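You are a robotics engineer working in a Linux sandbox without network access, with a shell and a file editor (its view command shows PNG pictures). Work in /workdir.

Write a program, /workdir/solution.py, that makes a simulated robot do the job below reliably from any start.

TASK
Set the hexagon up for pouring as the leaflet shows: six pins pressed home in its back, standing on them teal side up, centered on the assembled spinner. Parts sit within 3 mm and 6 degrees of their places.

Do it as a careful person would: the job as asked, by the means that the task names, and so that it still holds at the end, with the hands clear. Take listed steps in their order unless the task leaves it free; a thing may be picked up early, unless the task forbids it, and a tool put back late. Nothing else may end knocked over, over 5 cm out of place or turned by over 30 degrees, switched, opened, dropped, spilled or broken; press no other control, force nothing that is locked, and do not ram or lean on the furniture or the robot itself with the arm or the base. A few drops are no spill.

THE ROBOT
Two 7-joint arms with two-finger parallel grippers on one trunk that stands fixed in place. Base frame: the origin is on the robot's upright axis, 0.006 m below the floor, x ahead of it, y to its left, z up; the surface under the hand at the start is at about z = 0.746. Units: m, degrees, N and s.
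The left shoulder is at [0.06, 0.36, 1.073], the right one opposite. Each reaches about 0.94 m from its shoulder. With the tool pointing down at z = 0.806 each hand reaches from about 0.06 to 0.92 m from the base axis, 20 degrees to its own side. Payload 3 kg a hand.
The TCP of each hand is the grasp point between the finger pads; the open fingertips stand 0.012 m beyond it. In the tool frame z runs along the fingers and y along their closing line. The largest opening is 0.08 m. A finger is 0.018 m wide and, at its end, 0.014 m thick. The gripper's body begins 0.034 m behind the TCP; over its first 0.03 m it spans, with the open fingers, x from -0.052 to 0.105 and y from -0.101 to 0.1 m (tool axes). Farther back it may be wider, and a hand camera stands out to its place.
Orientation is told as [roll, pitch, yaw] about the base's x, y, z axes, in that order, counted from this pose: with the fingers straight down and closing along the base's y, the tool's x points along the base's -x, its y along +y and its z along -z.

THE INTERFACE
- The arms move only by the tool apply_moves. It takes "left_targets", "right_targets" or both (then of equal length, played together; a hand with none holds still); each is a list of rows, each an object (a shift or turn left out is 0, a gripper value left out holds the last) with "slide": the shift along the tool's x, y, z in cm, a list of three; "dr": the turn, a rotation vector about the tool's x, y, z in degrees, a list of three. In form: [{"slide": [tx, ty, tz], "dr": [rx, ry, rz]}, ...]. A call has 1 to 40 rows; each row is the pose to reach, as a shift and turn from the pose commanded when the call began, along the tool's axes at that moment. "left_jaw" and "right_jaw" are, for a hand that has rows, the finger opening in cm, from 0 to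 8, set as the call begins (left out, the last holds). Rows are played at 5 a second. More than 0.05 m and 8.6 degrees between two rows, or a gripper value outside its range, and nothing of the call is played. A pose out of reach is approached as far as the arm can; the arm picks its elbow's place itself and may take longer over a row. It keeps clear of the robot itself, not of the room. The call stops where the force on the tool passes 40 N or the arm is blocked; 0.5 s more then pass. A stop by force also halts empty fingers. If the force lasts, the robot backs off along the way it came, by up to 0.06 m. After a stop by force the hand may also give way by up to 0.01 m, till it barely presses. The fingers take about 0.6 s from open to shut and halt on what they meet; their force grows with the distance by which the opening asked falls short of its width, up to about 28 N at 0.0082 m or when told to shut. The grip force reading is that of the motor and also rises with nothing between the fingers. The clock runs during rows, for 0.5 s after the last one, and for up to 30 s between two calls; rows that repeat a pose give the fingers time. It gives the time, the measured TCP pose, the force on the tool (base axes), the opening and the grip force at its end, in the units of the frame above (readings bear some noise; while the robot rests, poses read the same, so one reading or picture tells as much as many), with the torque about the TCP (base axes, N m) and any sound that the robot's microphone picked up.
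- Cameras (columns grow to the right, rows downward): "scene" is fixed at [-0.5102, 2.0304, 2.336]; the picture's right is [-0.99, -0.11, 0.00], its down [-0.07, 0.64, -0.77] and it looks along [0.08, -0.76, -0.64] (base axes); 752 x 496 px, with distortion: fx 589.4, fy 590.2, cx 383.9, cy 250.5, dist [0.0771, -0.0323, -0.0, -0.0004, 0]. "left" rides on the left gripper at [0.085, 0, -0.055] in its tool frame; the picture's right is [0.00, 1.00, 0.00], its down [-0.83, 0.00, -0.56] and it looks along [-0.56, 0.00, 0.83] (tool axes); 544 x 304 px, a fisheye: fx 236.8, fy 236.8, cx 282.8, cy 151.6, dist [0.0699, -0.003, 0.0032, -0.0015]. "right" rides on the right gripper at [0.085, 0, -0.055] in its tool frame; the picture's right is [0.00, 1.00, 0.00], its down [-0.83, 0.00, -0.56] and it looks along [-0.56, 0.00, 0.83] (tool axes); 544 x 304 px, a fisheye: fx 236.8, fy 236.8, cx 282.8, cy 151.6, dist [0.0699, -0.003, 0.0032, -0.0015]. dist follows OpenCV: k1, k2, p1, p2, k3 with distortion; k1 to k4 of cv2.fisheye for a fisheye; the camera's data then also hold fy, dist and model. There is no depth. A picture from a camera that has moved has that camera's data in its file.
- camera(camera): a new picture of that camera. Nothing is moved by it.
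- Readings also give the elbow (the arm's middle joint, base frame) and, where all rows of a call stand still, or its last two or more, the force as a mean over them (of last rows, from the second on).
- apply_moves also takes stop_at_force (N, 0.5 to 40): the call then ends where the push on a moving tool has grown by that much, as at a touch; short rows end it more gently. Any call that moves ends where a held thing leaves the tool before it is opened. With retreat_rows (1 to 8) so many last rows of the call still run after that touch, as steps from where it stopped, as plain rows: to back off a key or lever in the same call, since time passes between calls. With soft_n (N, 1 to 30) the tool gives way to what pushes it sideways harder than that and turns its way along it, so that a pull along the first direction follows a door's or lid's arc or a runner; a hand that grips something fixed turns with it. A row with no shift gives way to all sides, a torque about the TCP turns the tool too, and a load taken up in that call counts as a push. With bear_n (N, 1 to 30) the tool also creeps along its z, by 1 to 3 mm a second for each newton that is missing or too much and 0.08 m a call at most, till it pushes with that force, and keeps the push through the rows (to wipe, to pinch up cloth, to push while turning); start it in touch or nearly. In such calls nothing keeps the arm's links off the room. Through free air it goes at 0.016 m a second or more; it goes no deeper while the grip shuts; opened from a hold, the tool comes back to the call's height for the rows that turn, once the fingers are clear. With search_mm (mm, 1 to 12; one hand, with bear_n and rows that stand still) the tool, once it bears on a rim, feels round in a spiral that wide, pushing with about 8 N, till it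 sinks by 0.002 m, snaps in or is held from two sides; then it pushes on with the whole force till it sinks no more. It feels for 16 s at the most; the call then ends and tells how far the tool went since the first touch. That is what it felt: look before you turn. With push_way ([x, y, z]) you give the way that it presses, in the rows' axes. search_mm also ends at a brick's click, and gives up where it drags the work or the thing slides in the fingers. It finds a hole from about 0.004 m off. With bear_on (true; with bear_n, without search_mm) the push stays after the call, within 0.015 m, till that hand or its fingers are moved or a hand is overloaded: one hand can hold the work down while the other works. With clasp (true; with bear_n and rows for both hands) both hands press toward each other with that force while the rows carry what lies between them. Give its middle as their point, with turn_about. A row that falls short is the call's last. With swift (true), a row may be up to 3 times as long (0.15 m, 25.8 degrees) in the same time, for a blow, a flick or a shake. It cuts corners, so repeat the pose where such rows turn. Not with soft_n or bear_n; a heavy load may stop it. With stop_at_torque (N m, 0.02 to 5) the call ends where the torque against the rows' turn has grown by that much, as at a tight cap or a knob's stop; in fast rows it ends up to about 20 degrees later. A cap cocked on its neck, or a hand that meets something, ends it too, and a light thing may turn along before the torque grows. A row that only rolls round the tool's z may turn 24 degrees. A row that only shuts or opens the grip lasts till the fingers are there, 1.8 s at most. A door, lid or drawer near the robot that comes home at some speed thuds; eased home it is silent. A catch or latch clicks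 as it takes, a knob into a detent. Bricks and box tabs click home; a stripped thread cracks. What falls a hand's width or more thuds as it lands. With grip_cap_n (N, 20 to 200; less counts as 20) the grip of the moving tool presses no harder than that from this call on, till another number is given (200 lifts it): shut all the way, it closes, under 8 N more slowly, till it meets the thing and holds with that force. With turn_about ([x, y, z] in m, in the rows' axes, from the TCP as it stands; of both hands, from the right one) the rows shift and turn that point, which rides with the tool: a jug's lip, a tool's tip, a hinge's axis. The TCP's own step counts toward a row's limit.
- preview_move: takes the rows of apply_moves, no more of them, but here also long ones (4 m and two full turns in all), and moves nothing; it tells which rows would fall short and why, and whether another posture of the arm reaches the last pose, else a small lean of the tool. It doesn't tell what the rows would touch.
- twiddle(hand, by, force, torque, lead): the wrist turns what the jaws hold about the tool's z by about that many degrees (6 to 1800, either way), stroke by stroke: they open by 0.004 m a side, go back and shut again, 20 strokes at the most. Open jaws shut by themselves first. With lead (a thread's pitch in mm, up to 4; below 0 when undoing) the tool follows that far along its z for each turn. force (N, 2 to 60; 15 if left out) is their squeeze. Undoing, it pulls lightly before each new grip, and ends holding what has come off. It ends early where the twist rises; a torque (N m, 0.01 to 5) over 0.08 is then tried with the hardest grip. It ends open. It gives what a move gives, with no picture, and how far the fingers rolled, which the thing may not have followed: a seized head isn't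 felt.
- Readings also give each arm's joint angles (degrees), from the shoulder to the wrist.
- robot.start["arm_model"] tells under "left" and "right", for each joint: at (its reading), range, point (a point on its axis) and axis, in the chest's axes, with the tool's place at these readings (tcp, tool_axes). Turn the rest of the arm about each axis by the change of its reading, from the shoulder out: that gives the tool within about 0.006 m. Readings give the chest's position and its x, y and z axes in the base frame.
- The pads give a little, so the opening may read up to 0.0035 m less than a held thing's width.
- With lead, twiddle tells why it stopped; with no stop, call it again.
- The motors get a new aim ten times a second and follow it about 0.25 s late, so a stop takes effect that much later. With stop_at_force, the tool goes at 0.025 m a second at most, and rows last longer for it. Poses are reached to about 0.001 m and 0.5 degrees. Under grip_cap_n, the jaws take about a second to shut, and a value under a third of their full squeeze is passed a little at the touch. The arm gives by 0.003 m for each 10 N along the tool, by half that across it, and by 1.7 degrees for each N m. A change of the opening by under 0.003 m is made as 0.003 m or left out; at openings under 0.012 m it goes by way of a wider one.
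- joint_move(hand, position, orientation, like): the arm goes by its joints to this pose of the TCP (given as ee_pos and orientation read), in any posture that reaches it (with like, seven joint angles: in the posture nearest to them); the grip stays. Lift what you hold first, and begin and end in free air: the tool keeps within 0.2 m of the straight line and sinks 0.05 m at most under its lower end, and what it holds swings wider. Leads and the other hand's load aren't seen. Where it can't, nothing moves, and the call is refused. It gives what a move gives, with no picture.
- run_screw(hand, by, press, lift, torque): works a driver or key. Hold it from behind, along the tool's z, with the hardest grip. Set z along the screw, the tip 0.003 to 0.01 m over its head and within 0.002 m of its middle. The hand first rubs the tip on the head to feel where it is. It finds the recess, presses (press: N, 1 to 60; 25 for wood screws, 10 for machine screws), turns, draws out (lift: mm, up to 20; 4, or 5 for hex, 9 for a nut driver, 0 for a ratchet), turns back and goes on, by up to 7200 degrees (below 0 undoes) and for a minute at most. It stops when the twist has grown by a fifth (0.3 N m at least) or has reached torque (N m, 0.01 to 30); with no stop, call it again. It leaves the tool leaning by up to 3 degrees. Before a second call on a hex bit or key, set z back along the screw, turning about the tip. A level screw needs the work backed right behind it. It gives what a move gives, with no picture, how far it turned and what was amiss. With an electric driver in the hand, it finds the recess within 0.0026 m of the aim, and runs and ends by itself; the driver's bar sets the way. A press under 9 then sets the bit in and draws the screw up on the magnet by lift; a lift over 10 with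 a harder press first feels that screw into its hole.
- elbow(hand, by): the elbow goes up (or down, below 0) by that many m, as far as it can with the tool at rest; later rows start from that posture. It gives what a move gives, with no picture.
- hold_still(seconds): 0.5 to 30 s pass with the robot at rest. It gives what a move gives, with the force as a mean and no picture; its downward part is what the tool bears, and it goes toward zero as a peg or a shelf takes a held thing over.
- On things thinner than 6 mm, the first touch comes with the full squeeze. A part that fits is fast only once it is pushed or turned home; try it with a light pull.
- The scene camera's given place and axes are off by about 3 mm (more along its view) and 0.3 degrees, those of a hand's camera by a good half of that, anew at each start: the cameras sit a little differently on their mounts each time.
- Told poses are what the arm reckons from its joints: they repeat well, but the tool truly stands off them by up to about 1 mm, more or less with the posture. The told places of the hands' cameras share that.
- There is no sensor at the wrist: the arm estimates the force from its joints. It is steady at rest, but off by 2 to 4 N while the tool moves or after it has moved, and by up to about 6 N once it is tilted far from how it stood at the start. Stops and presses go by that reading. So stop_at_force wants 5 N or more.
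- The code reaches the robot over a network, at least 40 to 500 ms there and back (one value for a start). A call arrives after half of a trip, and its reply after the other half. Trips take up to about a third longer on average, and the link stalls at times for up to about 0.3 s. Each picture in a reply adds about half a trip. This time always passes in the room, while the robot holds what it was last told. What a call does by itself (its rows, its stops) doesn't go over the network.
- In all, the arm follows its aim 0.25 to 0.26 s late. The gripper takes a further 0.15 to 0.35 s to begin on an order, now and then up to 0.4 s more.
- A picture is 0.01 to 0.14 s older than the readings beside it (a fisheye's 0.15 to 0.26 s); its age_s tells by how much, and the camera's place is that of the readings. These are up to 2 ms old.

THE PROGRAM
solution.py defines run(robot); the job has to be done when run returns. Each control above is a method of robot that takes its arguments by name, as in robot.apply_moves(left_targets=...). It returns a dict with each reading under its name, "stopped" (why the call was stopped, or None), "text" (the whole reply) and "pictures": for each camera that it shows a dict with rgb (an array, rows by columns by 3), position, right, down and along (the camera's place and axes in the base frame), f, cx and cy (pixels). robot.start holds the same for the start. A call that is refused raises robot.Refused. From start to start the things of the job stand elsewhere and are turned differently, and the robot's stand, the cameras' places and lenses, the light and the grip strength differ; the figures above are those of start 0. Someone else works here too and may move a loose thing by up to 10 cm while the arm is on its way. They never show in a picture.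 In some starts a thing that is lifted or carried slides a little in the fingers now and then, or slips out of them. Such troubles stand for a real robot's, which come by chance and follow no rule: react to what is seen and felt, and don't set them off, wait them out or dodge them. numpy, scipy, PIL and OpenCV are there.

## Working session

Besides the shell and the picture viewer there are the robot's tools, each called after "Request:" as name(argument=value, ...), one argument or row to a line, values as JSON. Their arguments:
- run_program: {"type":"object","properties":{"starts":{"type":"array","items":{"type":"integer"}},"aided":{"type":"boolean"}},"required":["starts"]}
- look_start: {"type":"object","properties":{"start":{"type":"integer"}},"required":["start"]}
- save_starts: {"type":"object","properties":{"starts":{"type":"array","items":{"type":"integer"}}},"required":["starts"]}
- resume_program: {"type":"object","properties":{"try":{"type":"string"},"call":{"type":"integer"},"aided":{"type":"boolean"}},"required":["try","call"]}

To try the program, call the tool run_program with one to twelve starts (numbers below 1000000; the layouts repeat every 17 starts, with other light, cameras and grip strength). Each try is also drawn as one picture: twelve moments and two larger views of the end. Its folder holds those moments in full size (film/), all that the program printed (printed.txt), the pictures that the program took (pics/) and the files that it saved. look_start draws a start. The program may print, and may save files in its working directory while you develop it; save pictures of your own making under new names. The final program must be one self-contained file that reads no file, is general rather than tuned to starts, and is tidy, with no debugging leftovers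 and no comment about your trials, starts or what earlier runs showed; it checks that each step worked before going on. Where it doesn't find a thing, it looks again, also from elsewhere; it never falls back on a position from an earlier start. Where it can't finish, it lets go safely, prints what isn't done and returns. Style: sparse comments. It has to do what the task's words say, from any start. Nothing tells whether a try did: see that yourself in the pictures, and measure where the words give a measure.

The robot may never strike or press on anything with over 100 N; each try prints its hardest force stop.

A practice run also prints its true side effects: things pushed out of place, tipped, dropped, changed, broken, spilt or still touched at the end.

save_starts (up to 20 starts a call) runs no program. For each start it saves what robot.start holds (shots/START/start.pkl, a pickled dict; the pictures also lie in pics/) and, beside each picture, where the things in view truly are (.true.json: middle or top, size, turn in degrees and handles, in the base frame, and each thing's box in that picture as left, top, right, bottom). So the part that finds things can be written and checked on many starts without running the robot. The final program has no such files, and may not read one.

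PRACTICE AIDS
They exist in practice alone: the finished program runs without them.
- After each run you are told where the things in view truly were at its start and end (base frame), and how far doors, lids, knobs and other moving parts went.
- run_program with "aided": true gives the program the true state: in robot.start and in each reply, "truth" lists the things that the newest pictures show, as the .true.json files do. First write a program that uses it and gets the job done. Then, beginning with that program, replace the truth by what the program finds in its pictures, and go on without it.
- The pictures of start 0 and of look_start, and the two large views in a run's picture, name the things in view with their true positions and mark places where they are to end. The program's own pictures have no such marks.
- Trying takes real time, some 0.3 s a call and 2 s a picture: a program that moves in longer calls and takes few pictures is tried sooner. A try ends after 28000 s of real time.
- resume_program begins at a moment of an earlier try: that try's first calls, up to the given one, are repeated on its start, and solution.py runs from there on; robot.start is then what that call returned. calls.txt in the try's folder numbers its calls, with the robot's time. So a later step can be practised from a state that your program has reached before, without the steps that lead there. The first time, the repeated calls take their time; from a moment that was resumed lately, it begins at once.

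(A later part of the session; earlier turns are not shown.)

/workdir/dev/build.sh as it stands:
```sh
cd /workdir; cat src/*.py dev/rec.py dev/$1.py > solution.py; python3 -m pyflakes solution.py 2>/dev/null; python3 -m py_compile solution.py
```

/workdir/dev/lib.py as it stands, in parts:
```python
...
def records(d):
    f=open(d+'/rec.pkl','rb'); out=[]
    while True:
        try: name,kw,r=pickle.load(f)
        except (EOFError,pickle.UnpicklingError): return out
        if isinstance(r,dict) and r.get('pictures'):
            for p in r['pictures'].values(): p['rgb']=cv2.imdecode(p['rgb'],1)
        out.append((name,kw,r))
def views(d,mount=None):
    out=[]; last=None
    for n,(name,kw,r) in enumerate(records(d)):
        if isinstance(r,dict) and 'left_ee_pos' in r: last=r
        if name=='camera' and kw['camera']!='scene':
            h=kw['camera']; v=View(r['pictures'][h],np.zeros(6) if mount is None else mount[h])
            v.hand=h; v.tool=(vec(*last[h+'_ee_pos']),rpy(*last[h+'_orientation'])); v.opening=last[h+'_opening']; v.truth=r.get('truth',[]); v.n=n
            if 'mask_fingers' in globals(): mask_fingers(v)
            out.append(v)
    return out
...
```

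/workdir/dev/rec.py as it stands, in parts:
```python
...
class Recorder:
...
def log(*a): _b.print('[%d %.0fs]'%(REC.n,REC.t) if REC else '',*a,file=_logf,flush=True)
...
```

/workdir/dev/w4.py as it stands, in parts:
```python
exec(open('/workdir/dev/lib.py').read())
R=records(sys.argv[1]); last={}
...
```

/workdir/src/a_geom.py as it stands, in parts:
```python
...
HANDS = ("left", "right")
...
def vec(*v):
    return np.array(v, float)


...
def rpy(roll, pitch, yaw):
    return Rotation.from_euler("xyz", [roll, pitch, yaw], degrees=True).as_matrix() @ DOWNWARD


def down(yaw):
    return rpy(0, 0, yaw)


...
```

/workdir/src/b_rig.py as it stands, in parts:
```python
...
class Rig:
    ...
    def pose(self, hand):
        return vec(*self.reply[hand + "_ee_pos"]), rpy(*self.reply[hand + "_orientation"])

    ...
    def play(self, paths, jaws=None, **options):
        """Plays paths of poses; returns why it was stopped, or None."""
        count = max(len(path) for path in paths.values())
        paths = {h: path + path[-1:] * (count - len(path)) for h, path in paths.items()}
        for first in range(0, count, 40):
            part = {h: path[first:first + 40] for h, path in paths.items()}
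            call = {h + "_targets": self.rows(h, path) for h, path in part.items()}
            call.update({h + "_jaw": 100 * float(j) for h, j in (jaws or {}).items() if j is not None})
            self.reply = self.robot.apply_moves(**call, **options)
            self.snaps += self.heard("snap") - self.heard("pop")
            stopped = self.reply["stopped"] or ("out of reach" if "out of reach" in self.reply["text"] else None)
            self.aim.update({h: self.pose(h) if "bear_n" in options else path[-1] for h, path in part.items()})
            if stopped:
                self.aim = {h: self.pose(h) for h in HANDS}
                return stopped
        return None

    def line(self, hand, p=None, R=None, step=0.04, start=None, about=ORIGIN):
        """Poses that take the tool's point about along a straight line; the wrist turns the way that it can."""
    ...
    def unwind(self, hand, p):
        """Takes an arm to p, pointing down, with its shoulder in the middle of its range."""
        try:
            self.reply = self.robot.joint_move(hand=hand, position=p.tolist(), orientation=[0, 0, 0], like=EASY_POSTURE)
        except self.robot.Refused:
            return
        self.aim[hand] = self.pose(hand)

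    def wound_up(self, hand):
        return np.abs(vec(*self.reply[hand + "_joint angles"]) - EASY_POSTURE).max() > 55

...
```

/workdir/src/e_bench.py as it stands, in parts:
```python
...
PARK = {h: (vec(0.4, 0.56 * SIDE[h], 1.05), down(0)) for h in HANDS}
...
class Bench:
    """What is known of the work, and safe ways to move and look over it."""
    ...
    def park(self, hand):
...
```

Request:
run_program(
  starts=[34,35,36,37],
  aided=true,
)

```text
start 34: the simulator could not run this start; take another

start 35: the program ran to its end; ended at 1075 s after 491 calls; force stops 0; side effects: none; picture: runs/026_start35/film.png
truly, at the start (base frame, m): spinner foot middle [0.532, 0.108, 0.757], turned 16.0 degrees; small turntable disc middle [0.473, 0.274, 0.758], turned -83.0 degrees; round drip platter middle [0.591, 0.434, 0.758], turned -83.0 degrees; small hexagon panel middle [0.735, -0.141, 0.746], turned -8.0 degrees; jumbo pin middle [0.437, -0.032, 0.737], turned 158.0 degrees; jumbo pin middle [0.539, -0.066, 0.744], turned 100.0 degrees; jumbo pin middle [0.473, -0.111, 0.744], turned 143.0 degrees; jumbo pin middle [0.532, -0.136, 0.744], turned 130.0 degrees; jumbo pin middle [0.555, -0.192, 0.744], turned 87.0 degrees; jumbo pin middle [0.504, -0.257, 0.744], turned 26.0 degrees; spinner kit board middle [0.588, 0.142, 0.744], turned -83.0 degrees; spinner leaflet middle [0.965, 0.218, 0.863], turned -87.0 degrees
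truly, at the end (base frame, m): spinner foot middle [0.533, 0.108, 0.757], turned 16.0 degrees; round drip platter middle [0.534, 0.109, 0.79], turned -82.0 degrees; small hexagon panel middle [0.533, 0.109, 0.812], turned 133.0 degrees; jumbo pin middle [0.509, 0.032, 0.8], turned 42.0 degrees; jumbo pin middle [0.588, 0.05, 0.8], turned 75.0 degrees; jumbo pin middle [0.454, 0.091, 0.8], turned 89.0 degrees; rumpled yellow t-shirt middle [0.698, 0.709, 0.766], its own corners (two of the hem, then the upper outer ends) [[0.69, 0.788, 0.732], [0.709, 0.717, 0.732], [0.612, 0.651, 0.731], [0.775, 0.773, 0.731]], the middle of its top edge [0.696, 0.626, 0.735], 19% lying open
While standing the hexagon on the platter's middle: the right hand was stopped: out of reach

start 36: the program ran to its end; ended at 767 s after 406 calls; force stops 2, the hardest at 42 N; side effects: none; picture: runs/026_start36/film.png
truly, at the start (base frame, m): spinner foot middle [0.685, 0.051, 0.777], turned -11.0 degrees; small turntable disc middle [0.543, 0.141, 0.778], turned -105.0 degrees; round drip platter middle [0.717, 0.25, 0.778], turned -105.0 degrees; small hexagon panel middle [0.633, -0.282, 0.765], turned -116.0 degrees; jumbo pin middle [0.56, -0.081, 0.764], turned 172.0 degrees; jumbo pin middle [0.436, -0.19, 0.772], turned 75.0 degrees; jumbo pin middle [0.426, -0.228, 0.772], turned 75.0 degrees; jumbo pin middle [0.416, -0.265, 0.772], turned 75.0 degrees; jumbo pin middle [0.384, -0.281, 0.764], turned 34.0 degrees; jumbo pin middle [0.42, -0.344, 0.764], turned -71.0 degrees; spinner kit board middle [0.603, -0.03, 0.764], turned -105.0 degrees
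truly, at the end (base frame, m): spinner foot middle [0.686, 0.051, 0.777], turned -11.0 degrees; round drip platter middle [0.686, 0.052, 0.811], turned -104.0 degrees; small hexagon panel middle [0.687, 0.051, 0.834], turned -106.0 degrees; jumbo pin middle [0.607, 0.031, 0.821], turned 77.0 degrees; jumbo pin middle [0.664, -0.029, 0.821], turned 73.0 degrees; spinner kit board middle [0.603, -0.03, 0.764], turned -105.0 degrees; spinner leaflet middle [0.959, -0.156, 0.882], turned -91.0 degrees
While pressing the six pins home: the right hand was stopped: stopped in row 1 (right hand): the force on the tool passed its limit at 40 N (the readings are from after the stop); the commanded pose is now the measured one

start 37: the program ran to its end; ended at 1118 s after 643 calls; force stops 0; side effects: none; picture: runs/026_start37/film.png
truly, at the start (base frame, m): spinner foot middle [0.544, 0.206, 0.77], turned -99.0 degrees; small turntable disc middle [0.336, 0.246, 0.77], turned -170.0 degrees; round drip platter middle [0.452, 0.485, 0.771], turned -76.0 degrees; small hexagon panel middle [0.628, -0.011, 0.758], turned -44.0 degrees; jumbo pin middle [0.435, 0.129, 0.756], turned -124.0 degrees; jumbo pin middle [0.463, -0.026, 0.756], turned -44.0 degrees; jumbo pin middle [0.403, -0.076, 0.756], turned -157.0 degrees; jumbo pin middle [0.436, -0.103, 0.764], turned 104.0 degrees; jumbo pin middle [0.405, -0.129, 0.756], turned 97.0 degrees; jumbo pin middle [0.403, -0.231, 0.748], turned -166.0 degrees; rumpled yellow t-shirt middle [0.528, 0.752, 0.778], its own corners (two of the hem, then the upper outer ends) [[0.511, 0.829, 0.744], [0.538, 0.762, 0.744], [0.45, 0.684, 0.743], [0.597, 0.825, 0.743]], the middle of its top edge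 [0.535, 0.669, 0.747], 19% lying open; spinner kit board middle [0.486, 0.189, 0.756], turned -76.0 degrees
truly, at the end (base frame, m): spinner foot middle [0.544, 0.206, 0.77], turned -99.0 degrees; small turntable disc middle [0.544, 0.206, 0.793], turned -170.0 degrees; round drip platter middle [0.544, 0.206, 0.803], turned -78.0 degrees; small hexagon panel middle [0.613, 0.023, 0.758], turned 9.0 degrees; jumbo pin middle [0.642, 0.1, 0.769], turned 61.0 degrees; jumbo pin middle [0.561, 0.086, 0.769], turned 124.0 degrees; jumbo pin middle [0.532, 0.009, 0.771], turned 62.0 degrees; jumbo pin middle [0.694, 0.036, 0.769], turned 66.0 degrees; jumbo pin middle [0.665, -0.04, 0.769], turned 72.0 degrees; jumbo pin middle [0.584, -0.054, 0.769], turned -62.0 degrees; spinner kit board middle [0.486, 0.189, 0.756], turned -76.0 degrees; spinner leaflet middle [0.858, 0.2, 0.875], turned -78.0 degrees
While pressing the six pins home: the right hand was stopped: out of reach
While setting the platter on the disc: the left hand was stopped: out of reach
While setting the platter on the disc: the left hand was stopped: out of reach
While setting the platter on the disc: the left hand was stopped: out of reach
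While setting the platter on the disc: the left hand was stopped: out of reach
While setting the platter on the disc: the left hand was stopped: out of reach
While setting the platter on the disc: the left hand was stopped: out of reach
While setting the platter on the disc: the left hand was stopped: out of reach
Not done: setting the platter on the disc; standing the hexagon on the platter's middle
```

```bash
cd /workdir; for s in 35 36 37; do echo == $s; grep -v "examined\|gripped\|  hole\|TRUTH" runs/026_start$s/log.txt | cut -c1-190 | head -n 110 | grep -v "last look\|CHECK"; done 2>&1 | head -230
```

```text
== 35
[30 75s] refind hexagon [ 1.2 -1.9 -0.4] 0.0 0.99
[44 103s] refind hexagon [-0.8  1.1 -0.5] 0.0 0.99
[61 145s] handover [-1.4  0.5  0.9] [-0.01  0.    1.  ] 0.13
[72 174s] hover [-0.1 -0.5  0.2] [-0.05  0.04  1.  ] 0.01 hex [ 0.7 -0.4 -0.2] 0.93
[75 179s]    stopped: stopped in row 3 (right hand): the force on the tool changed by as much as was asked; the commanded pose now lies on the row's line, as far along as t
[75 179s] short 4.2 [ 0.3 -1.5  0.3]
[81 187s]    push 7.5 0.8 [-3.8 -2.  15. ] 1
[120 270s] handover [-0.6 -2.1 -0.6] [-0.  0.  1.] 0.14
[131 298s] hover [-1.3  0.2 -0.5] [-0.02 -0.03  1.  ] 0.01 hex [ 2.1 -0.5  1.3] 0.96
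[134 303s]    stopped: stopped in row 4 (right hand): the force on the tool changed by as much as was asked; the commanded pose now lies on the row's line, as far along as t
[134 303s] short 3.1 [-0.3 -1.7  3.9]
[141 312s]    push 9.0 0.4 [ 1.7 -2.7 18.9] 1
[177 392s] handover [-0.5 -1.3  0.9] [-0.02  0.    1.  ] 0.14
[187 417s] hover [-0.6  0.6 -0.1] [-0.05 -0.05  1.  ] 0.01 hex [-0.1  4.5 -1.2] 0.91
[190 423s] short 2.1 [-1.9 -1.2  4.9]
[195 429s]    push 6.0 -0.6 [-2.7 -1.1 12.5] 1
[231 507s] handover [ 2.2 -1.   0.3] [0.12 0.   0.99] 0.24
[242 535s] hover [-1.6  0.7 -1.1] [ 0.   -0.03  1.  ] 0.01 hex [ 2.1 -0.1  1.2] 0.95
[245 540s]    stopped: stopped in row 4 (right hand): the force on the tool changed by as much as was asked; the commanded pose now lies on the row's line, as far along as t
[245 540s] short 2.2 [ 0.9 -1.   0.4]
[250 547s]    push 6.0 -0.5 [ 0.2 -1.3 11.9] 1
[274 602s] handover [ 1.3 -1.4  0.3] [-0.02  0.02  1.  ] 0.07
[285 629s] hover [-0.1  0.5  1.5] [-0.04 -0.05  1.  ] 0.0 hex [0.6 2.  0.6] 0.94
[288 634s]    stopped: stopped in row 4 (right hand): the force on the tool changed by as much as was asked; the commanded pose now lies on the row's line, as far along as t
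[288 634s] short 3.8 [ 1.8 -1.6  1.2]
[293 641s]    push 6.0 1.7 [-2.6 -3.1 16.4] 1
[328 719s] handover [-0.7 -0.6  1. ] [-0.03 -0.    1.  ] 0.08
[339 748s] hover [-1.3  0.1  2.6] [-0.06  0.02  1.  ] 0.11 hex [-0.2  0.7 -0.8] 0.86
[341 752s] hover [-0.9 -0.2 -1.3] [-0.03  0.05  1.  ] 0.01 hex [ 0.   1.1 -0.5] 0.9
[344 757s] short 0.6 [ 0.4 -1.2  0.8]
[352 767s]    push 10.5 -4.0 [-0.8 -2.2 11.4] 1
[359 783s] refind hexagon [ 1.2  0.4 -1.5] 0.0 0.95
[364 797s] refind foot [1.  0.9 0.8] 0.0 0.99
[368 808s] refind disc [ 1.1  0.5 -0.2] 0.0 1.0
[368 808s] seated? disc -22.0 0.0 [-59.1 166.7  16.7]
[376 822s] in hand [ 0.4 -0.5  1.2] 0.5 0.86 0.0254
[380 829s] in hand [ 0.4  0.6 -0.7] 0.3 0.88 0.0254
[384 834s] in hand [-0.2  0.4  0.8] 0.3 0.91 0.0254
[384 834s] entered? [0. 0. 0.] [0.  0.7 9.8] 0.3
[392 849s] refind disc [-0.  -0.7 -1.6] 0.2 0.99
[392 849s] seated? disc 0.3 0.2 [-0.1 -0.1 39. ]
[396 859s] refind disc [0.  0.3 0. ] 0.2 1.0
[400 870s] refind platter [ 0.2 -0.2  0.7] 0.1 1.0
[400 870s] seated? platter -31.3 0.1 [ 58.3 326.1 -27. ]
[408 885s] in hand [1.  0.9 8.7] 6.0 1.0 0.002
[412 895s] in hand [0.1 0.3 0.7] 0.2 1.0 0.002
[415 898s] in hand [0.1 0.2 0.4] 0.5 1.0 0.002
[415 898s] entered? [0. 0. 0.] [-0.  -0.2  9.7] 0.5
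[423 915s] refind platter [ 1.2  0.9 -0.2] 0.2 1.0
[423 915s] seated? platter -0.1 0.2 [1.2 0.2 4.2]
[427 924s] refind platter [-0.2 -0.1  0.2] 0.2 1.0
[432 937s] refind hexagon [-0.  -0.2 -0.3] 0.0 0.96
[442 964s] in hand [ 0.1  0.7 -0.2] 55.8 0.84 0.0116
[442 964s] hanging [-0.5  0.4  0.7] [-0.003 -1.    -0.008] [-0.014 -0.008  1.   ]
[442 964s] [0.5395 0.0004 0.9278]
[454 993s]    text: right hand out of reach, approached as far as the arm can: row 2 (row 2: joint 1 at its end (1 is at the shoulder); short by 0.025 m and 0.0 degrees)
[454 993s] TROUBLE the right hand was stopped: out of reach
[456 996s]    text: right hand out of reach, approached as far as the arm can: row 1 (row 1: joint 1 at its end (1 is at the shoulder); short by 0.003 m and 0.0 degrees)
[477 1042s] refind face [0.4 1.7 0.9] 0.2 0.89
[477 1042s] centred? [0.5 1.5 0. ] 0.9 0.2 0.89 rim 0.99 [0.5331 0.1089 0.7876]
[487 1066s] refind face [-0.1 -0.1 -0.2] 0.2 0.93
[487 1066s] centred? [-0.5  0.4  0. ] 0.7 0.2 0.93 rim 0.99 [0.5331 0.1088 0.7876]
[491 1075s] END
== 36
[30 66s] refind hexagon [ 0.6 -0.2 -0.2] 0.0 0.98
[45 92s] refind hexagon [-0.1  0.2 -0.2] 0.0 0.97
[65 135s] handover [0.1 0.5 1.4] [ 0. -0.  1.] 0.04
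[76 162s] hover [-1.2  0.5  0.7] [-0.02 -0.06  1.  ] 0.06 hex [-0.4 -0.3  0.9] 0.98
[79 167s]    stopped: stopped in row 4 (right hand): the force on the tool changed by as much as was asked; the commanded pose now lies on the row's line, as far along as t
[79 167s] short 2.4 [ 0.3 -0.4  1.3]
[85 174s]    push 7.5 -0.2 [-6.6 -0.4 16.8] 1
[106 216s] hover [-0.8  0.6  0.7] [ 0.   -0.04  1.  ] 0.01 hex [ 0.2  0.5 -0.4] 1.0
[109 221s]    stopped: stopped in row 4 (right hand): the force on the tool changed by as much as was asked; the commanded pose now lies on the row's line, as far along as t
[109 221s] short 3.8 [ 0.  -1.2  1.2]
[114 227s]    push 6.0 1.2 [-1.4 -0.7 15.4] 1
[134 270s] handover [2.7 0.2 1.3] [-0.04  0.02  1.  ] 0.04
[145 295s] hover [-1.4  0.4  0.1] [-0.04 -0.02  1.  ] 0.01 hex [ 0.5  0.4 -0.1] 0.95
[148 300s]    stopped: stopped in row 4 (right hand): the force on the tool changed by as much as was asked; the commanded pose now lies on the row's line, as far along as t
[148 300s] short 1.9 [ 0.5 -0.3  0.2]
[155 308s]    push 9.0 -2.6 [-5.3 -0.9 18.6] 1
[157 310s]    stopped: stopped in row 1 (right hand): the force on the tool passed its limit at 42 N (the readings are from after the stop); the commanded pose is now the me
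[176 351s]    stopped: stopped in row 7 (right hand): the force on the tool changed by as much as was asked; the commanded pose now lies on the row's line, as far along as t
[197 394s] handover [-1.1  0.3  1.4] [0.01 0.01 1.  ] 0.05
[208 419s] hover [-0.3 -0.  -0.9] [-0.02  0.01  1.  ] 0.19 hex [ 0.2  1.7 -0.2] 0.94
[211 423s] short 1.7 [-0.3 -1.2  7.7]
[215 428s]    push 4.5 -1.1 [-2.3 -0.9 13.3] 1
[218 431s]    stopped: stopped in row 1 (right hand): the force on the tool passed its limit at 40 N (the readings are from after the stop); the commanded pose is now the me
[218 431s] TROUBLE the right hand was stopped: stopped in row 1 (right hand): the force on the tool passed its limit at 40 N (the readings are from after the stop); the commanded pose is now
[226 445s] refind hexagon [-1.4 -0.2 -0.4] 0.0 0.96
[237 462s] hover [-0.7  0.3  1.2] [-0.02 -0.07  1.  ] 0.01 hex [0.4 0.7 0.7] 0.91
[239 466s]    stopped: stopped in row 4 (right hand): the force on the tool changed by as much as was asked; the commanded pose now lies on the row's line, as far along as t
[239 466s] short 2.7 [0.  0.2 1.3]
[242 470s]    push 3.0 0.7 [-2.6 -0.3 10.9] 1
[257 493s] hover [-0.8  0.1  0.4] [-0.01 -0.02  1.  ] 0.01 hex [-1.2  0.1  0.1] 0.9
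[260 498s]    stopped: stopped in row 4 (right hand): the force on the tool changed by as much as was asked; the commanded pose now lies on the row's line, as far along as t
[260 498s] short 2.8 [ 0.1 -2.   2. ]
[264 502s]    push 4.5 0.7 [-2.1  0.4 11.6] 1
[271 514s] refind hexagon [ 0.5 -0.8 -0.7] 0.1 0.97
[276 527s] refind foot [ 0.7 -1.5  0.4] 0.0 1.0
[280 536s] refind disc [ 0.3  0.3 -0.2] 0.0 1.0
[280 536s] seated? disc -22.8 0.0 [-142.1   90.3   17.6]
[288 548s] in hand [-0.2 -0.3  1.5] 0.7 0.91 0.0264
[292 554s] in hand [-0.3  1.7 -0.8] 1.7 0.81 0.0264
[295 556s] in hand [-0.1 -0.   0.3] 0.2 0.81 0.0264
[299 560s] in hand [-0.1  0.4 -0.3] 1.0 0.79 0.0264
[299 560s] entered? [0. 0. 0.] [0.  1.  8.2] 1.0
[300 562s]    stopped: stopped in row 4 (left hand): the force on the tool changed by as much as was asked; the commanded pose now lies on the row's line, as far along as th
[307 574s] refind disc [ 0.1 -0.9 -1.6] 0.7 1.0
[307 574s] seated? disc -0.0 0.7 [-0.   0.4 40.4]
[311 583s] refind disc [-0.3 -0.2  0.1] 0.7 1.0
[315 592s] refind platter [-1.5  1.3 -0.1] 0.2 1.0
[315 592s] seated? platter -33.1 0.2 [ 31.5 199.1 -28.4]
[322 604s] in hand [1.2 0.8 3.7] 3.6 1.0 0.0036
[326 610s] in hand [-0.3  0.1  0.7] 0.1 1.0 0.0036
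[330 614s] in hand [ 0.1 -0.3  3.7] 1.7 1.0 0.0034
[330 614s] entered? [0. 0. 0.] [-0.1 -0.1 12.7] 1.7
[338 628s] refind platter [ 1.1  0.8 -3.3] 0.1 1.0
[338 628s] seated? platter -0.5 0.1 [0.8 0.9 4.3]
[342 636s] refind platter [-0.2 -0.3  0.1] 0.1 1.0
[347 648s] refind hexagon [ 0.1 -0.  -0.5] 0.1 0.97
[358 675s] in hand [-1.   0.4  0.6] 54.9 0.9 0.0123
[358 675s] hanging [0.6 0.1 2.1] [ 0.004 -1.     0.001] [0.001 0.001 1.   ]
[358 675s] [0.5406 0.0001 0.9482]
[373 709s] face in hand [-1.5 -0.7 -2.6] [-0.002 -0.004  1.   ] 0.4 0.95
[373 709s] [ 0.5395 -0.0002  0.9451]
[388 738s] refind face [ 1.3 -4.   0.1] 0.8 0.82
[388 738s] centred? [ 1.  -3.4  0. ] 0.1 0.8 0.82 rim 0.79 [0.6864 0.0505 0.8078]
[398 757s] refind face [ 0.5 -0.1  0.4] 0.5 0.89
[398 757s] centred? [ 0.7 -0.5  0. ] 0.4 0.5 0.89 rim 0.95 [0.6864 0.051  0.8078]
[401 762s]    text: left hand out of reach, approached as far as the arm can: row 1 (row 1: the arm is stretched; short by 0.004 m and 1.0 degrees)
[404 764s]    text: left hand out of reach, approached as far as the arm can: row 1 (row 1: the arm is stretched; short by 0.004 m and 0.0 degrees)
[406 767s]    text: left hand out of reach, approached as far as the arm can: row 2 (row 2: the arm is stretched; short by 0.014 m and 0.0 degrees)
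[406 767s] END
== 37
[30 67s] refind hexagon [ 0.3  0.4 -0.4] 0.0 0.98
[45 94s] refind hexagon [-1.   0.7 -0.5] 0.0 0.99
[61 126s] handover [0.4 0.3 1. ] [-0.  0.  1.] 0.25
[72 153s] hover [-0.3 -0.4 -0.1] [-0.04  0.02  1.  ] 0.01 hex [-0.3  0.2  0.6] 1.0
[75 157s]    stopped: stopped in row 4 (right hand): the force on the tool changed by as much as was asked; the commanded pose now lies on the row's line, as far along as t
[75 157s] short 2.6 [ 0.4 -0.4  1.4]
[82 165s]    push 9.0 -1.3 [-3.8 -4.8 14.4] 1
[102 205s] handover [0.2 0.2 1.5] [0.   0.03 1.  ] 0.26
[113 231s] hover [-0.6  0.2 -0.4] [-0.02  0.    1.  ] 0.01 hex [ 1.6  0.9 -0.2] 0.99
[116 235s]    text: right hand out of reach, approached as far as the arm can: row 3 (row 3: joint 1, 2 at its end (1 is at the shoulder); short by 0.004 m and 0.0 degrees)
[116 235s] short 4.2 [ 1.4 -1.8  1.3]
[122 242s]    push 7.5 -0.8 [-0.9 -0.7 12.8] 1
[162 318s] handover [ 0.6 -0.1  0.5] [-0.    0.01  1.  ] 0.25
[173 343s] hover [-0.2 -0.1 -0.5] [0.04 0.03 1.  ] 0.04 hex [ 0.4 -2.9 -0.2] 0.96
[176 347s] short 2.4 [-2.7 -4.2  7.4]
[180 352s]    push 4.5 -0.6 [-3.4 -3.5 11.9] 1
[233 453s] handover [ 0.8 -0.9  0.4] [0.01 0.02 1.  ] 0.26
[244 480s] hover [-1.7  0.1 -0.1] [ 0.01 -0.02  1.  ] 0.02 hex [-0.1  0.7 -0. ] 0.9
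[247 484s] short 2.0 [-2.6 -3.   5. ]
[252 489s]    push 6.0 -1.3 [-3.  -4.7 12.9] 1
[289 565s] handover [-0.1 -0.1  1. ] [0.   0.01 1.  ] 0.26
[300 589s] hover [-0.5 -0.3 -0.6] [-0.04 -0.    1.  ] 0.02 hex [2.3 0.8 0.2] 0.94
[303 593s] short 1.6 [-0.7 -1.8  6.4]
[308 598s]    push 6.0 -1.5 [-0.9 -1.4  4.5] 1
[319 616s]    stopped: stopped in row 5 (right hand): the force on the tool changed by as much as was asked; the commanded pose now lies on the row's line, as far along as t
[326 627s] refind hexagon [-1.2 -0.2 -0.4] 0.0 0.96
[337 646s] hover [3.1 0.5 3.7] [ 0.02 -0.05  1.  ] 0.06 hex [-0.4  0.2  0.7] 0.97
[339 649s] hover [-0.5  0.5  2. ] [-0.02 -0.    1.  ] 0.01 hex [-0.7  0.3  0.3] 0.98
[342 653s]    stopped: stopped in row 3 (right hand): the force on the tool changed by as much as was asked; the commanded pose now lies on the row's line, as far along as t
[342 653s] short 8.4 [ 1.1 -2.   0.4]
[347 661s] refind hexagon [ 0.5 -0.5 -0.4] 0.0 0.96
[349 665s] hover [-1.   0.   2.8] [-0.  0.  1.] 0.04 hex [-0.5  0.6  0.5] 0.99
[351 667s] hover [-1.2  0.2  0.4] [ 0.01 -0.01  1.  ] 0.03 hex [-0.3  0.9  0.6] 0.98
[354 672s]    stopped: stopped in row 4 (right hand): the force on the tool changed by as much as was asked; the commanded pose now lies on the row's line, as far along as t
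[354 672s] short 3.7 [-1.  -1.5  3.3]
[362 680s]    push 10.5 2.5 [ 1.8 -1.7 21.5] 0
[369 692s] refind hexagon [ 0.1 -0.9 -0.7] 0.0 0.95
[372 698s]    stopped: stopped in row 5 (right hand): the force on the tool changed by as much as was asked; the commanded pose now lies on the row's line, as far along as t
[372 698s] touch 0 0.9 [ 0.4 -1.7  1.7]
[379 706s]    push 9.0 4.4 [-4.7 -2.3 23.8] 0
[379 706s] pressed 0 4.4 [-4.7 -2.3 23.8] False
[384 714s]    stopped: stopped in row 4 (right hand): the force on the tool changed by as much as was asked; the commanded pose now lies on the row's line, as far along as t
[384 714s] touch 1 1.3 [-1.2 -1.1  2.7]
[391 722s]    push 9.0 4.6 [-7.  -4.7 28.6] 0
[391 722s] pressed 1 4.6 [-7.  -4.7 28.6] False
[396 728s]    stopped: stopped in row 4 (right hand): the force on the tool changed by as much as was asked; the commanded pose now lies on the row's line, as far along as t
[396 728s] touch 2 1.8 [-1.4 -2.3  1.8]
[403 736s]    push 9.0 4.5 [-7.5 -5.3 30.1] 0
[403 736s] pressed 2 4.5 [-7.5 -5.3 30.1] False
[408 743s]    stopped: stopped in row 4 (right hand): the force on the tool changed by as much as was asked; the commanded pose now lies on the row's line, as far along as t
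[408 743s] touch 3 1.5 [-0.5 -0.8  2.7]
[415 750s]    push 9.0 4.3 [-6.7 -4.3 31.3] 0
[415 750s] pressed 3 4.3 [-6.7 -4.3 31.3] False
[420 757s]    stopped: stopped in row 4 (right hand): the force on the tool changed by as much as was asked; the commanded pose now lies on the row's line, as far along as t
[420 757s] touch 4 1.8 [-0.2 -1.7  1.7]
[427 764s]    push 9.0 4.4 [-6.3 -4.4 29.9] 0
[427 764s] pressed 4 4.4 [-6.3 -4.4 29.9] False
[432 773s]    stopped: stopped in row 4 (right hand): the force on the tool changed by as much as was asked; the commanded pose now lies on the row's line, as far along as t
[432 773s] touch 5 5.5 [-1.1 -2.6  0.8]
[436 778s]    push 4.5 4.8 [-2.1 -2.7 16.5] 1
[436 778s] pressed 5 4.8 [-2.1 -2.7 16.5] True
[441 786s] refind hexagon [ 2.2 -3.7 -0.1] 0.0 0.68
[465 834s] hover [-0.5 -0.9  0.7] [-0.04  0.08  1.  ] 0.03 hex [-0.7  1.1 -0.2] 0.46
[469 841s] refind hexagon [-0.4  0.4 -0.3] 0.0 0.42
[469 841s] hunt hexagon 0.38 0.5 [0.4534 0.4563 0.7531] 0.0
[473 849s] refind hexagon [-1.7  2.6 -1.2] 1.9 0.38
[473 849s] hunt hexagon 0.45 0.45 [0.277  0.1173 0.753 ] 0.0
[480 861s] hunt hexagon 0.43 0.37 [0.4457 0.4677 0.795 ] 0.0
[487 878s] refind hexagon [-0.7 -0.2 -1.1] 2.4 0.39
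[487 878s] hunt hexagon 0.58 0.5 [0.4234 0.435  0.7954] 0.0
[494 891s] hunt hexagon 0.42 0.4 [0.4523 0.4901 0.7951] 0.0
[500 907s]    text: right hand out of reach, approached as far as the arm can: row 8 (row 8: the arm would meet the other arm; short by 0.004 m and 7.0 degrees)
[500 907s] TROUBLE the right hand was stopped: out of reach
[504 914s]    stopped: stopped in row 7 (right hand): the force on the tool changed by as much as was asked; the commanded pose now lies on the row's line, as far along as t
[513 934s] refind hexagon [-0.1  2.4  0.1] 0.0 0.4
[513 934s] hunt hexagon 0.76 0.94 [0.613  0.0212 0.765 ] 0.0
[517 944s] refind hexagon [-0.2  1.  -0.7] 0.3 0.97
[521 951s] refind hexagon [-0.1 -0.1 -0.2] 0.3 0.96
[526 964s] refind foot [0.3 1.  0.5] 0.0 1.0
[530 972s] refind disc [ 0.8  0.6 -0.3] 0.0 1.0
[530 972s] seated? disc -22.5 0.0 [-207.5   40.3   17.1]
[538 983s] in hand [-0.1  0.6  1.2] 0.4 0.91 0.0261
[542 990s] in hand [0.1 0.3 0.1] 0.3 0.95 0.0261
[546 994s] in hand [-0.2  0.2 -0.5] 0.5 0.86 0.0261
[546 994s] entered? [0. 0. 0.] [0.  0.2 9.2] 0.5
[547 995s]    stopped: stopped in row 4 (left hand): the force on the tool changed by as much as was asked; the commanded pose now lies on the row's line, as far along as th
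[554 1007s] refind disc [ 0.3 -0.6 -2. ] 1.0 1.0
[554 1007s] seated? disc -0.3 1.0 [ 0.1 -0.3 39.3]
[558 1015s] refind disc [-0.5  0.3  0.1] 1.0 1.0
[562 1025s] refind platter [-0.1  0.3  0.3] 0.2 1.0
[562 1025s] seated? platter -32.2 0.2 [-91.3 279.2 -27.4]
[569 1039s] in hand [ 1.2 -1.4  1.9] 1.6 0.99 0.0038
[572 1045s] in hand [ 0.5 -0.2 -0.4] 0.1 1.0 0.0038
[576 1049s] in hand [-0.1 -0.2  4.5] 2.3 1.0 0.0035
[576 1049s] entered? [0. 0. 0.] [ 0.4  0.1 14. ] 2.3
```

```bash
cd /workdir && cat > dev/jq.py <<'E'
exec(open('/workdir/dev/lib.py').read())
R=records(sys.argv[1])
for rng in sys.argv[2:]:
    h={'l':'left','r':'right'}[rng[0]]; a,b=map(int,rng[1:].split('-')); last=None
    for n in range(a,b+1):
        name,kw,r=R[n]
        if isinstance(r,dict) and h+'_ee_pos' in r:
            q=vec(*r[h+'_joint angles'])
            msg=[l[l.find('('):][:110] for l in r['text'].split('\n') if 'out of reach' in l]
            if last is None or np.abs(q-last).max()>6 or msg: print(n,name[:5],len(kw.get(h+'_targets',[])),np.round(r[h+'_ee_pos'],2),np.round(r[h+'_orientation']).astype(int),np.round(q).astype(int),np.round(r[h+'_elbow'],2),*msg); last=q
    print()
E
python3 dev/jq.py runs/026_start35 r428-458; python3 dev/jq.py runs/026_start37 r84-124 l556-592;  python3 dev/jq.py runs/026_start36 l392-406; tail -12 runs/026_start37/log.txt | cut -c1-200
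```

```text
428 apply 0 [ 0.4  -0.56  1.05] [0 0 0] [ 18 -36 -45 147 -28  63  -8] [-0.05 -0.46  1.36]
429 apply 17 [ 0.71 -0.14  0.9 ] [  0  10 -16] [ 37  44 -27  83  26  68  19] [ 0.3  -0.23  1.25]
431 apply 15 [ 0.71 -0.12  0.9 ] [ 0 10 54] [ 36  42 -19  83   8  65 -38] [ 0.29 -0.22  1.25]
433 apply 10 [ 0.72 -0.21  0.81] [ 0  0 22] [ 31  46 -22  94  23  44 -23] [ 0.32 -0.24  1.24]
439 apply 26 [ 0.57 -0.    1.01] [-55   0  90] [ 86  14 -51 126 -90  21  31] [ 0.13 -0.24  1.37]
449 apply 5 [ 0.54 -0.    1.02] [-55   0  90] [ 89   6 -50 130 -89  27  28] [ 0.13 -0.27  1.38]
450 apply 27 [ 0.54 -0.22  1.07] [0 0 0] [ 92 -26 -70 127 -27  65  36] [ 0.14 -0.47  1.37]
452 apply 9 [0.56 0.   1.06] [ 0 24  0] [ 164  -49 -108   80  -27   97   55] [ 0.33 -0.35  1.26]
454 apply 5 [ 0.58 -0.    1.06] [ 0 24  0] [164 -65 -93  74 -44 106  62] [ 0.36 -0.36  1.2 ] (row 2: joint 1 at its end (1 is at the shoulder); short by 0.025 m and 0.0 degrees)
456 apply 4 [ 0.58 -0.    1.06] [ 0 24  0] [164 -65 -93  73 -44 107  62] [ 0.36 -0.36  1.2 ] (row 1: joint 1 at its end (1 is at the shoulder); short by 0.003 m and 0.0 degrees)
458 apply 17 [ 0.4  -0.56  1.05] [0 0 0] [ 54 -82 -63 142 -63  99  20] [-0.06 -0.65  1.16]

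84 apply 4 [0.66 0.05 0.78] [ 0  0 19] [ 56  59 -29  78  32  51   0] [ 0.27 -0.13  1.17]
86 apply 23 [ 0.4  -0.56  1.05] [0 0 0] [ 30 -45 -55 146 -38  70   1] [-0.07 -0.52  1.33]
98 apply 21 [0.42 0.   0.94] [  0 -45  90] [ 131  -45 -102  150  -34    2  -39] [ 0.28 -0.48  1.29]
99 apply 6 [0.38 0.07 0.88] [  0 -45  90] [ 161  -41 -123  146  -28  -15  -38] [ 0.31 -0.37  1.28]
101 apply 5 [0.45 0.07 0.88] [  0 -45  90] [ 156  -49 -121  136  -31   -4  -41] [ 0.33 -0.4   1.25]
103 apply 3 [0.42 0.08 0.87] [  0 -45  90] [ 162  -46 -125  140  -30  -11  -39] [ 0.33 -0.38  1.26]
105 apply 6 [0.42 0.09 0.85] [  0 -45  90] [ 148  -77 -113  127 -100   19    8] [ 0.37 -0.46  1.11]
112 apply 11 [0.58 0.07 0.81] [ 0  0 84] [164 -93 -95  92 -93  86  -9] [ 0.39 -0.37  1.05]
116 apply 4 [0.58 0.06 0.79] [ 0  0 84] [164 -99 -92  91 -99  88  -9] [ 0.38 -0.37  1.02] (row 3: joint 1, 2 at its end (1 is at the shoulder); short by 0.004 m and 0.0 degrees)

557 apply 17 [0.58 0.16 0.93] [  0  24 -53] [  7  24  20 106 -19  74 -17] [0.25 0.31 1.33]
559 apply 24 [0.49 0.53 0.9 ] [ 0 24 53] [-21  11  -5 129  13  63  19] [0.19 0.42 1.37]
561 apply 17 [0.5  0.47 0.9 ] [  0  24 -17] [-13  11   3 129 -13  63 -19] [0.2  0.39 1.37]
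563 apply 16 [0.35 0.46 0.81] [  9   0 -75] [ -5   5 -32 169 -72  -6 -39] [0.15 0.41 1.38]
565 apply 4 [0.35 0.46 0.79] [  9   0 -75] [ -30   13   -5  156 -120   -5   10] [0.19 0.44 1.36]
566 apply 6 [0.35 0.46 0.78] [  9   0 -75] [ -39   17    5  154 -127   -2   18] [0.19 0.46 1.35]
568 apply 11 [0.35 0.46 0.84] [  9   0 -75] [  36   14  -68  154 -128  -19   25] [0.19 0.36 1.37]
570 apply 22 [0.44 0.18 0.84] [  7   0 -75] [  66   32  -49  125 -143  -33   98] [0.2  0.19 1.31]
581 apply 19 [0.45 0.18 0.85] [  6  -1 -66] [  54   28  -35  121 -158  -33  119] [0.22 0.22 1.32] (row 3: joint 6, 7 at its end (1 is at the shoulder); short by 0.01 m and 5.0 degrees)
583 apply 4 [0.44 0.18 0.86] [  6  -2 -66] [  55   26  -35  122 -158  -32  119] [0.21 0.22 1.33] (row 2: joint 6, 7 at its end (1 is at the shoulder); short by 0.013 m and 0.0 degrees)
586 apply 4 [0.44 0.18 0.86] [  6  -2 -66] [  56   26  -36  122 -159  -33  120] [0.21 0.22 1.33] (row 2: joint 6, 7 at its end (1 is at the shoulder); short by 0.014 m and 0.0 degrees)
588 apply 4 [0.44 0.18 0.87] [  6  -2 -67] [  57   25  -36  123 -159  -33  120] [0.21 0.23 1.33] (row 2: joint 6, 7 at its end (1 is at the shoulder); short by 0.014 m and 0.0 degrees)
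589 apply 18 [0.44 0.19 0.87] [  6  -3 -64] [  57   25  -37  123 -158  -32  120] [0.21 0.23 1.33] (row 2: joint 6, 7 at its end (1 is at the shoulder); short by 0.012 m and 6.0 degrees)
591 apply 4 [0.44 0.19 0.87] [  6  -3 -64] [  58   24  -39  123 -158  -33  120] [0.2  0.23 1.34] (row 2: joint 6, 7 at its end (1 is at the shoulder); short by 0.014 m and 0.0 degrees)

392 apply 4 [ 0.71 -0.04  0.84] [  0   0 -76] [ 37  56  -8  67   8  58 -48] [0.31 0.18 1.18]
395 apply 19 [0.7  0.08 0.99] [ 0 24  9] [ 28  51 -16  52  23 101  24] [0.33 0.24 1.21]
397 apply 17 [0.67 0.03 0.99] [  0  24 -61] [ 40  50 -14  53  -2  98 -33] [0.3  0.19 1.22]
400 apply 4 [0.68 0.01 1.03] [  0  24 -61] [ 27  62  20  27 -29 114 -27] [0.33 0.19 1.15]
401 apply 1 [0.68 0.01 1.03] [  0  24 -61] [ 27  62  20  27 -29 114 -27] [0.33 0.19 1.15] (row 1: the arm is stretched; short by 0.004 m and 1.0 degrees)
404 apply 4 [0.68 0.01 1.03] [  0  24 -61] [ 27  62  20  27 -28 114 -27] [0.33 0.19 1.15] (row 1: the arm is stretched; short by 0.004 m and 0.0 degrees)
406 apply 4 [0.68 0.01 1.04] [  0  23 -62] [ 29  63  18  24 -27 115 -29] [0.32 0.19 1.15] (row 2: the arm is stretched; short by 0.014 m and 0.0 degrees)

[628 1103s]    text: left hand out of reach, approached as far as the arm can: row 2 (row 2: joint 6, 7 at its end (1 is at the shoulder); short by 0.015 m and 0.0 degrees)
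[628 1103s] CHECKPOINT trouble1
[629 1104s]    text: left hand out of reach, approached as far as the arm can: row 2 (row 2: joint 6, 7 at its end (1 is at the shoulder); short by 0.008 m and 6.0 degrees)
[629 1104s] TROUBLE the left hand was stopped: out of reach
[631 1106s]    text: left hand out of reach, approached as far as the arm can: row 2 (row 2: joint 6, 7 at its end (1 is at the shoulder); short by 0.015 m and 0.0 degrees)
[634 1109s]    text: left hand out of reach, approached as far as the arm can: row 2 (row 2: joint 6, 7 at its end (1 is at the shoulder); short by 0.015 m and 0.0 degrees)
[636 1111s]    text: left hand out of reach, approached as far as the arm can: row 2 (row 2: joint 6, 7 at its end (1 is at the shoulder); short by 0.007 m and 1.0 degrees)
[636 1111s] CHECKPOINT trouble0
[638 1113s]    text: left hand out of reach, approached as far as the arm can: row 2 (row 2: joint 6, 7 at its end (1 is at the shoulder); short by 0.015 m and 0.0 degrees)
[641 1116s]    text: left hand out of reach, approached as far as the arm can: row 2 (row 2: joint 6, 7 at its end (1 is at the shoulder); short by 0.015 m and 0.0 degrees)
[643 1118s]    text: left hand out of reach, approached as far as the arm can: row 2 (row 2: joint 6, 7 at its end (1 is at the shoulder); short by 0.015 m and 0.0 degrees)
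[643 1118s] END
```

```bash
cd /workdir && cat > dev/ex18.py <<'E'

def run(robot):
    global REC
    REC=Recorder(robot); bench=Bench(REC); rig=bench.rig
    def q(h,tag): log(tag,np.round(rig.pose(h)[0],4),np.round(rig.reply[h+'_joint angles']).astype(int),np.round(rig.reply[h+'_elbow'],2))
    def to(h,p,R,el=True):
        rig.play({h:rig.line(h,p,R)}); q(h,'moved')
        if el:
            try: rig.reply=REC.elbow(hand=h,by=0.3); q(h,'   elbow')
            except REC.Refused: pass
    try:
        for h in HANDS: bench.park(h); rig.unwind(h,PARK[h][0])
        for el in (False,False,True,True):
            to('right',vec(0.42,0,0.96),rpy(0,-45,90),el); to('right',vec(0.42,0.09,0.9),rpy(0,-45,90),el)
            to('right',vec(0.58,0.07,0.9),down(84),el); to('right',*PARK['right'],el)
        log(rig.reply['text'])
        rig.unwind('right',PARK['right'][0])
        for el in (True,True):
            to('right',vec(0.42,0,0.96),rpy(0,-45,90),el); to('right',vec(0.42,0.09,0.9),rpy(0,-45,90),el)
            to('right',vec(0.58,0.07,0.9),down(84),el); to('right',*PARK['right'],el)
        to('left',vec(0.5,0.47,0.92),rpy(0,24,-17),0); to('left',vec(0.35,0.46,0.87),rpy(9,0,-75),0); to('left',vec(0.44,0.18,0.87),rpy(7,0,-75)); to('left',*PARK['left'])
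    except Exception: log(_tb.format_exc())
E
sh dev/build.sh ex18
```

```text
(no output)
```

Request:
run_program(
  starts=[0],
  aided=true,
)

```text
start 0: the program ran to its end; ended at 130 s after 51 calls; force stops 0; side effects: none; picture: runs/027_start0/film.png
truly, at the start (base frame, m): spinner foot middle [0.563, 0.016, 0.774], turned -97.0 degrees; small turntable disc middle [0.417, 0.054, 0.775], turned 82.0 degrees; round drip platter middle [0.599, 0.313, 0.775], turned -97.0 degrees; small hexagon panel middle [0.549, -0.219, 0.762], turned -150.0 degrees; jumbo pin middle [0.337, -0.095, 0.753], turned 180.0 degrees; jumbo pin middle [0.328, -0.141, 0.753], turned -95.0 degrees; jumbo pin middle [0.376, -0.2, 0.769], turned 83.0 degrees; jumbo pin middle [0.341, -0.234, 0.761], turned 128.0 degrees; jumbo pin middle [0.383, -0.323, 0.761], turned -145.0 degrees; jumbo pin middle [0.414, -0.373, 0.761], turned -145.0 degrees; spinner kit board middle [0.524, 0.021, 0.761], turned -97.0 degrees; spinner leaflet middle [0.91, -0.017, 0.879], turned -117.0 degrees
truly, at the end (base frame, m): spinner foot middle [0.563, 0.016, 0.774], turned -97.0 degrees; small turntable disc middle [0.417, 0.054, 0.775], turned 82.0 degrees; round drip platter middle [0.599, 0.313, 0.775], turned -97.0 degrees; small hexagon panel middle [0.549, -0.219, 0.762], turned -150.0 degrees; jumbo pin middle [0.337, -0.095, 0.753], turned 180.0 degrees; jumbo pin middle [0.328, -0.141, 0.753], turned -95.0 degrees; jumbo pin middle [0.376, -0.2, 0.769], turned 83.0 degrees; jumbo pin middle [0.341, -0.234, 0.761], turned 128.0 degrees; jumbo pin middle [0.383, -0.323, 0.761], turned -145.0 degrees; jumbo pin middle [0.414, -0.373, 0.761], turned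 -145.0 degrees
```

```bash
cd /workdir && grep -v "^left_\|^right_\|^chest" runs/027_start0/log.txt | cut -c1-220
```

```text
[5 13s] moved [0.4209 0.0002 0.9607] [  47   -1   -6  143   82   33 -121] [ 0.12 -0.31  1.39]
[6 15s] moved [0.4208 0.0908 0.9006] [  51   16   -1  130   96   28 -127] [ 0.16 -0.23  1.36]
[7 17s] moved [0.5812 0.0706 0.9007] [ 61  36 -25  97  19  52 -56] [ 0.21 -0.16  1.28]
[8 21s] moved [ 0.3999 -0.5603  1.0494] [ 22 -39 -49 146 -31  65  -5] [-0.06 -0.48  1.35]
[9 26s] moved [0.4215 0.0007 0.9606] [127 -41 -94 151 -11   3 -56] [ 0.25 -0.48  1.31]
[10 28s] moved [0.4212 0.0904 0.901 ] [ 159  -43 -116  140   -8   -7  -55] [ 0.31 -0.38  1.28]
[11 31s] moved [0.5792 0.0708 0.9012] [164 -82 -92  93 -82  87  -8] [ 0.38 -0.37  1.11]
[12 36s] moved [ 0.4    -0.5603  1.0449] [ 55 -83 -64 142 -64 100  21] [-0.06 -0.65  1.15]
[13 41s] moved [0.4201 0.0014 0.9594] [123 -82 -96 143 -85  35  -7] [ 0.3  -0.58  1.11]
[14 44s]    text: right hand out of reach, approached as far as the arm can: row 1
[14 44s]    elbow [0.4204 0.0009 0.9605] [128 -33 -86 149  38   5 -94] [ 0.23 -0.44  1.34]
[15 46s] moved [0.4203 0.0903 0.9015] [ 160  -43 -109  138   36   -6  -93] [ 0.31 -0.37  1.29]
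[16 47s]    text: right hand out of reach, approached as far as the arm can: row 1
[16 47s]    elbow [0.4204 0.0902 0.9016] [ 162  -42 -108  136   51   -5 -105] [ 0.3  -0.36  1.29]
[17 50s] moved [0.5791 0.071  0.9017] [164 -83 -92  92 -83  88  -8] [ 0.38 -0.37  1.11]
[18 51s]    text: right hand out of reach, approached as far as the arm can: row 1
[18 51s]    elbow [0.579  0.0711 0.9016] [164 -83 -92  92 -83  88  -8] [ 0.38 -0.37  1.11]
[19 56s] moved [ 0.3996 -0.5607  1.0451] [ 55 -83 -64 142 -64 100  21] [-0.06 -0.66  1.15]
[20 59s]    text: right hand out of reach, approached as far as the arm can: row 1
[20 59s]    elbow [ 0.3999 -0.5606  1.0444] [-22 -25  -9 148  -4  57 -28] [-0.   -0.35  1.39]
[21 64s] moved [0.4202 0.0006 0.9602] [  42   -1   -2  144   83   33 -121] [ 0.12 -0.31  1.39]
[22 65s]    text: right hand out of reach, approached as far as the arm can: row 1
[22 65s]    elbow [0.4203 0.0007 0.9598] [  42   -1   -2  144   83   33 -121] [ 0.12 -0.31  1.39]
[23 66s] moved [0.4199 0.0906 0.9009] [  46   16    3  130   96   27 -128] [ 0.17 -0.24  1.36]
[24 67s]    text: right hand out of reach, approached as far as the arm can: row 1
[24 67s]    elbow [0.4199 0.0909 0.9006] [  46   16    3  130   96   27 -128] [ 0.17 -0.24  1.36]
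[25 70s] moved [0.5798 0.0707 0.9009] [ 58  35 -22  97  17  51 -54] [ 0.21 -0.17  1.29]
[26 71s]    text: right hand out of reach, approached as far as the arm can: row 1
[26 71s]    elbow [0.5804 0.0705 0.9009] [ 49  33 -11  98   9  50 -50] [ 0.23 -0.19  1.29]
[27 75s] moved [ 0.3988 -0.5609  1.0444] [ 10 -32 -38 148 -21  60 -13] [-0.04 -0.43  1.38]
[28 76s]    text: right hand out of reach, approached as far as the arm can: row 1
[28 76s]    elbow [ 0.3995 -0.5601  1.0449] [-11 -26 -19 148  -9  58 -23] [-0.02 -0.37  1.39]
[28 76s] time: 76.5
right hand out of reach, approached as far as the arm can: row 1
[30 82s] moved [ 0.4188 -0.0005  0.9584] [  46   -1   -5  144   83   33 -120] [ 0.12 -0.31  1.39]
[31 83s]    text: right hand out of reach, approached as far as the arm can: row 1
[31 83s]    elbow [ 0.419  -0.0008  0.9584] [  46   -1   -5  144   83   33 -120] [ 0.12 -0.31  1.39]
[32 85s] moved [0.4184 0.0884 0.8988] [  50   15    0  131   96   27 -128] [ 0.17 -0.24  1.36]
[33 86s]    text: right hand out of reach, approached as far as the arm can: row 1
[33 86s]    elbow [0.4184 0.0885 0.8987] [  50   15    0  131   96   27 -128] [ 0.17 -0.24  1.36]
[34 89s] moved [0.5791 0.0685 0.8975] [ 62  36 -26  97  19  52 -56] [ 0.21 -0.16  1.29]
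[35 90s]    text: right hand out of reach, approached as far as the arm can: row 1
[35 90s]    elbow [0.579  0.0683 0.8977] [ 55  34 -18  97  13  51 -52] [ 0.22 -0.17  1.29]
[36 94s] moved [ 0.3987 -0.5616  1.0507] [ 15 -35 -42 147 -26  63 -10] [-0.05 -0.45  1.37]
[37 96s]    text: right hand out of reach, approached as far as the arm can: row 1
[37 96s]    elbow [ 0.3992 -0.5613  1.0508] [-16 -26 -14 148  -7  58 -25] [-0.01 -0.36  1.39]
[38 101s] moved [ 0.4184 -0.001   0.9586] [  52   -1  -11  144   82   32 -120] [ 0.12 -0.31  1.39]
[39 102s]    text: right hand out of reach, approached as far as the arm can: row 1
[39 102s]    elbow [ 0.4187 -0.0014  0.9588] [  52   -2  -11  144   82   32 -120] [ 0.12 -0.31  1.39]
[40 103s] moved [0.4181 0.0886 0.8975] [  55   16   -6  130   96   29 -127] [ 0.16 -0.23  1.36]
[41 104s]    text: right hand out of reach, approached as far as the arm can: row 1
[41 104s]    elbow [0.4182 0.0883 0.8979] [  55   16   -6  131   96   29 -127] [ 0.16 -0.23  1.36]
[42 106s] moved [0.579  0.0689 0.8973] [ 65  37 -30  97  22  52 -58] [ 0.2  -0.15  1.28]
[43 107s]    text: right hand out of reach, approached as far as the arm can: row 1
[43 107s]    elbow [0.5789 0.0686 0.898 ] [ 59  35 -22  97  16  51 -54] [ 0.21 -0.17  1.29]
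[44 112s] moved [ 0.4001 -0.5595  1.0504] [ 19 -37 -46 147 -29  64  -7] [-0.06 -0.46  1.36]
[45 114s]    text: right hand out of reach, approached as far as the arm can: row 1
[45 114s]    elbow [ 0.4003 -0.5592  1.0504] [ -2 -29 -27 148 -15  59 -18] [-0.03 -0.4   1.39]
[46 116s] moved [0.5002 0.469  0.9199] [-11   8   1 130 -12  64 -19] [0.19 0.38 1.37]
[47 120s] moved [0.3496 0.46   0.87  ] [ -58  -22   56  174   60   19 -134] [0.08 0.26 1.38]
[48 123s] moved [0.439  0.1793 0.8696] [-61 -29  98 152  53  29 -84] [0.05 0.18 1.34]
[49 124s]    text: left hand out of reach, approached as far as the arm can: row 1
[49 124s]    elbow [0.44   0.1799 0.8697] [-71  -5  99 156   2  18 -48] [0.12 0.29 1.39]
[50 128s] moved [0.4006 0.559  1.05  ] [-62 -29  30 148  16  60 -44] [0.05 0.26 1.38]
[51 130s]    text: left hand out of reach, approached as far as the arm can: row 1
[51 130s]    elbow [0.4007 0.5589 1.0499] [-54 -28  22 148  12  59 -40] [0.04 0.28 1.39]
```

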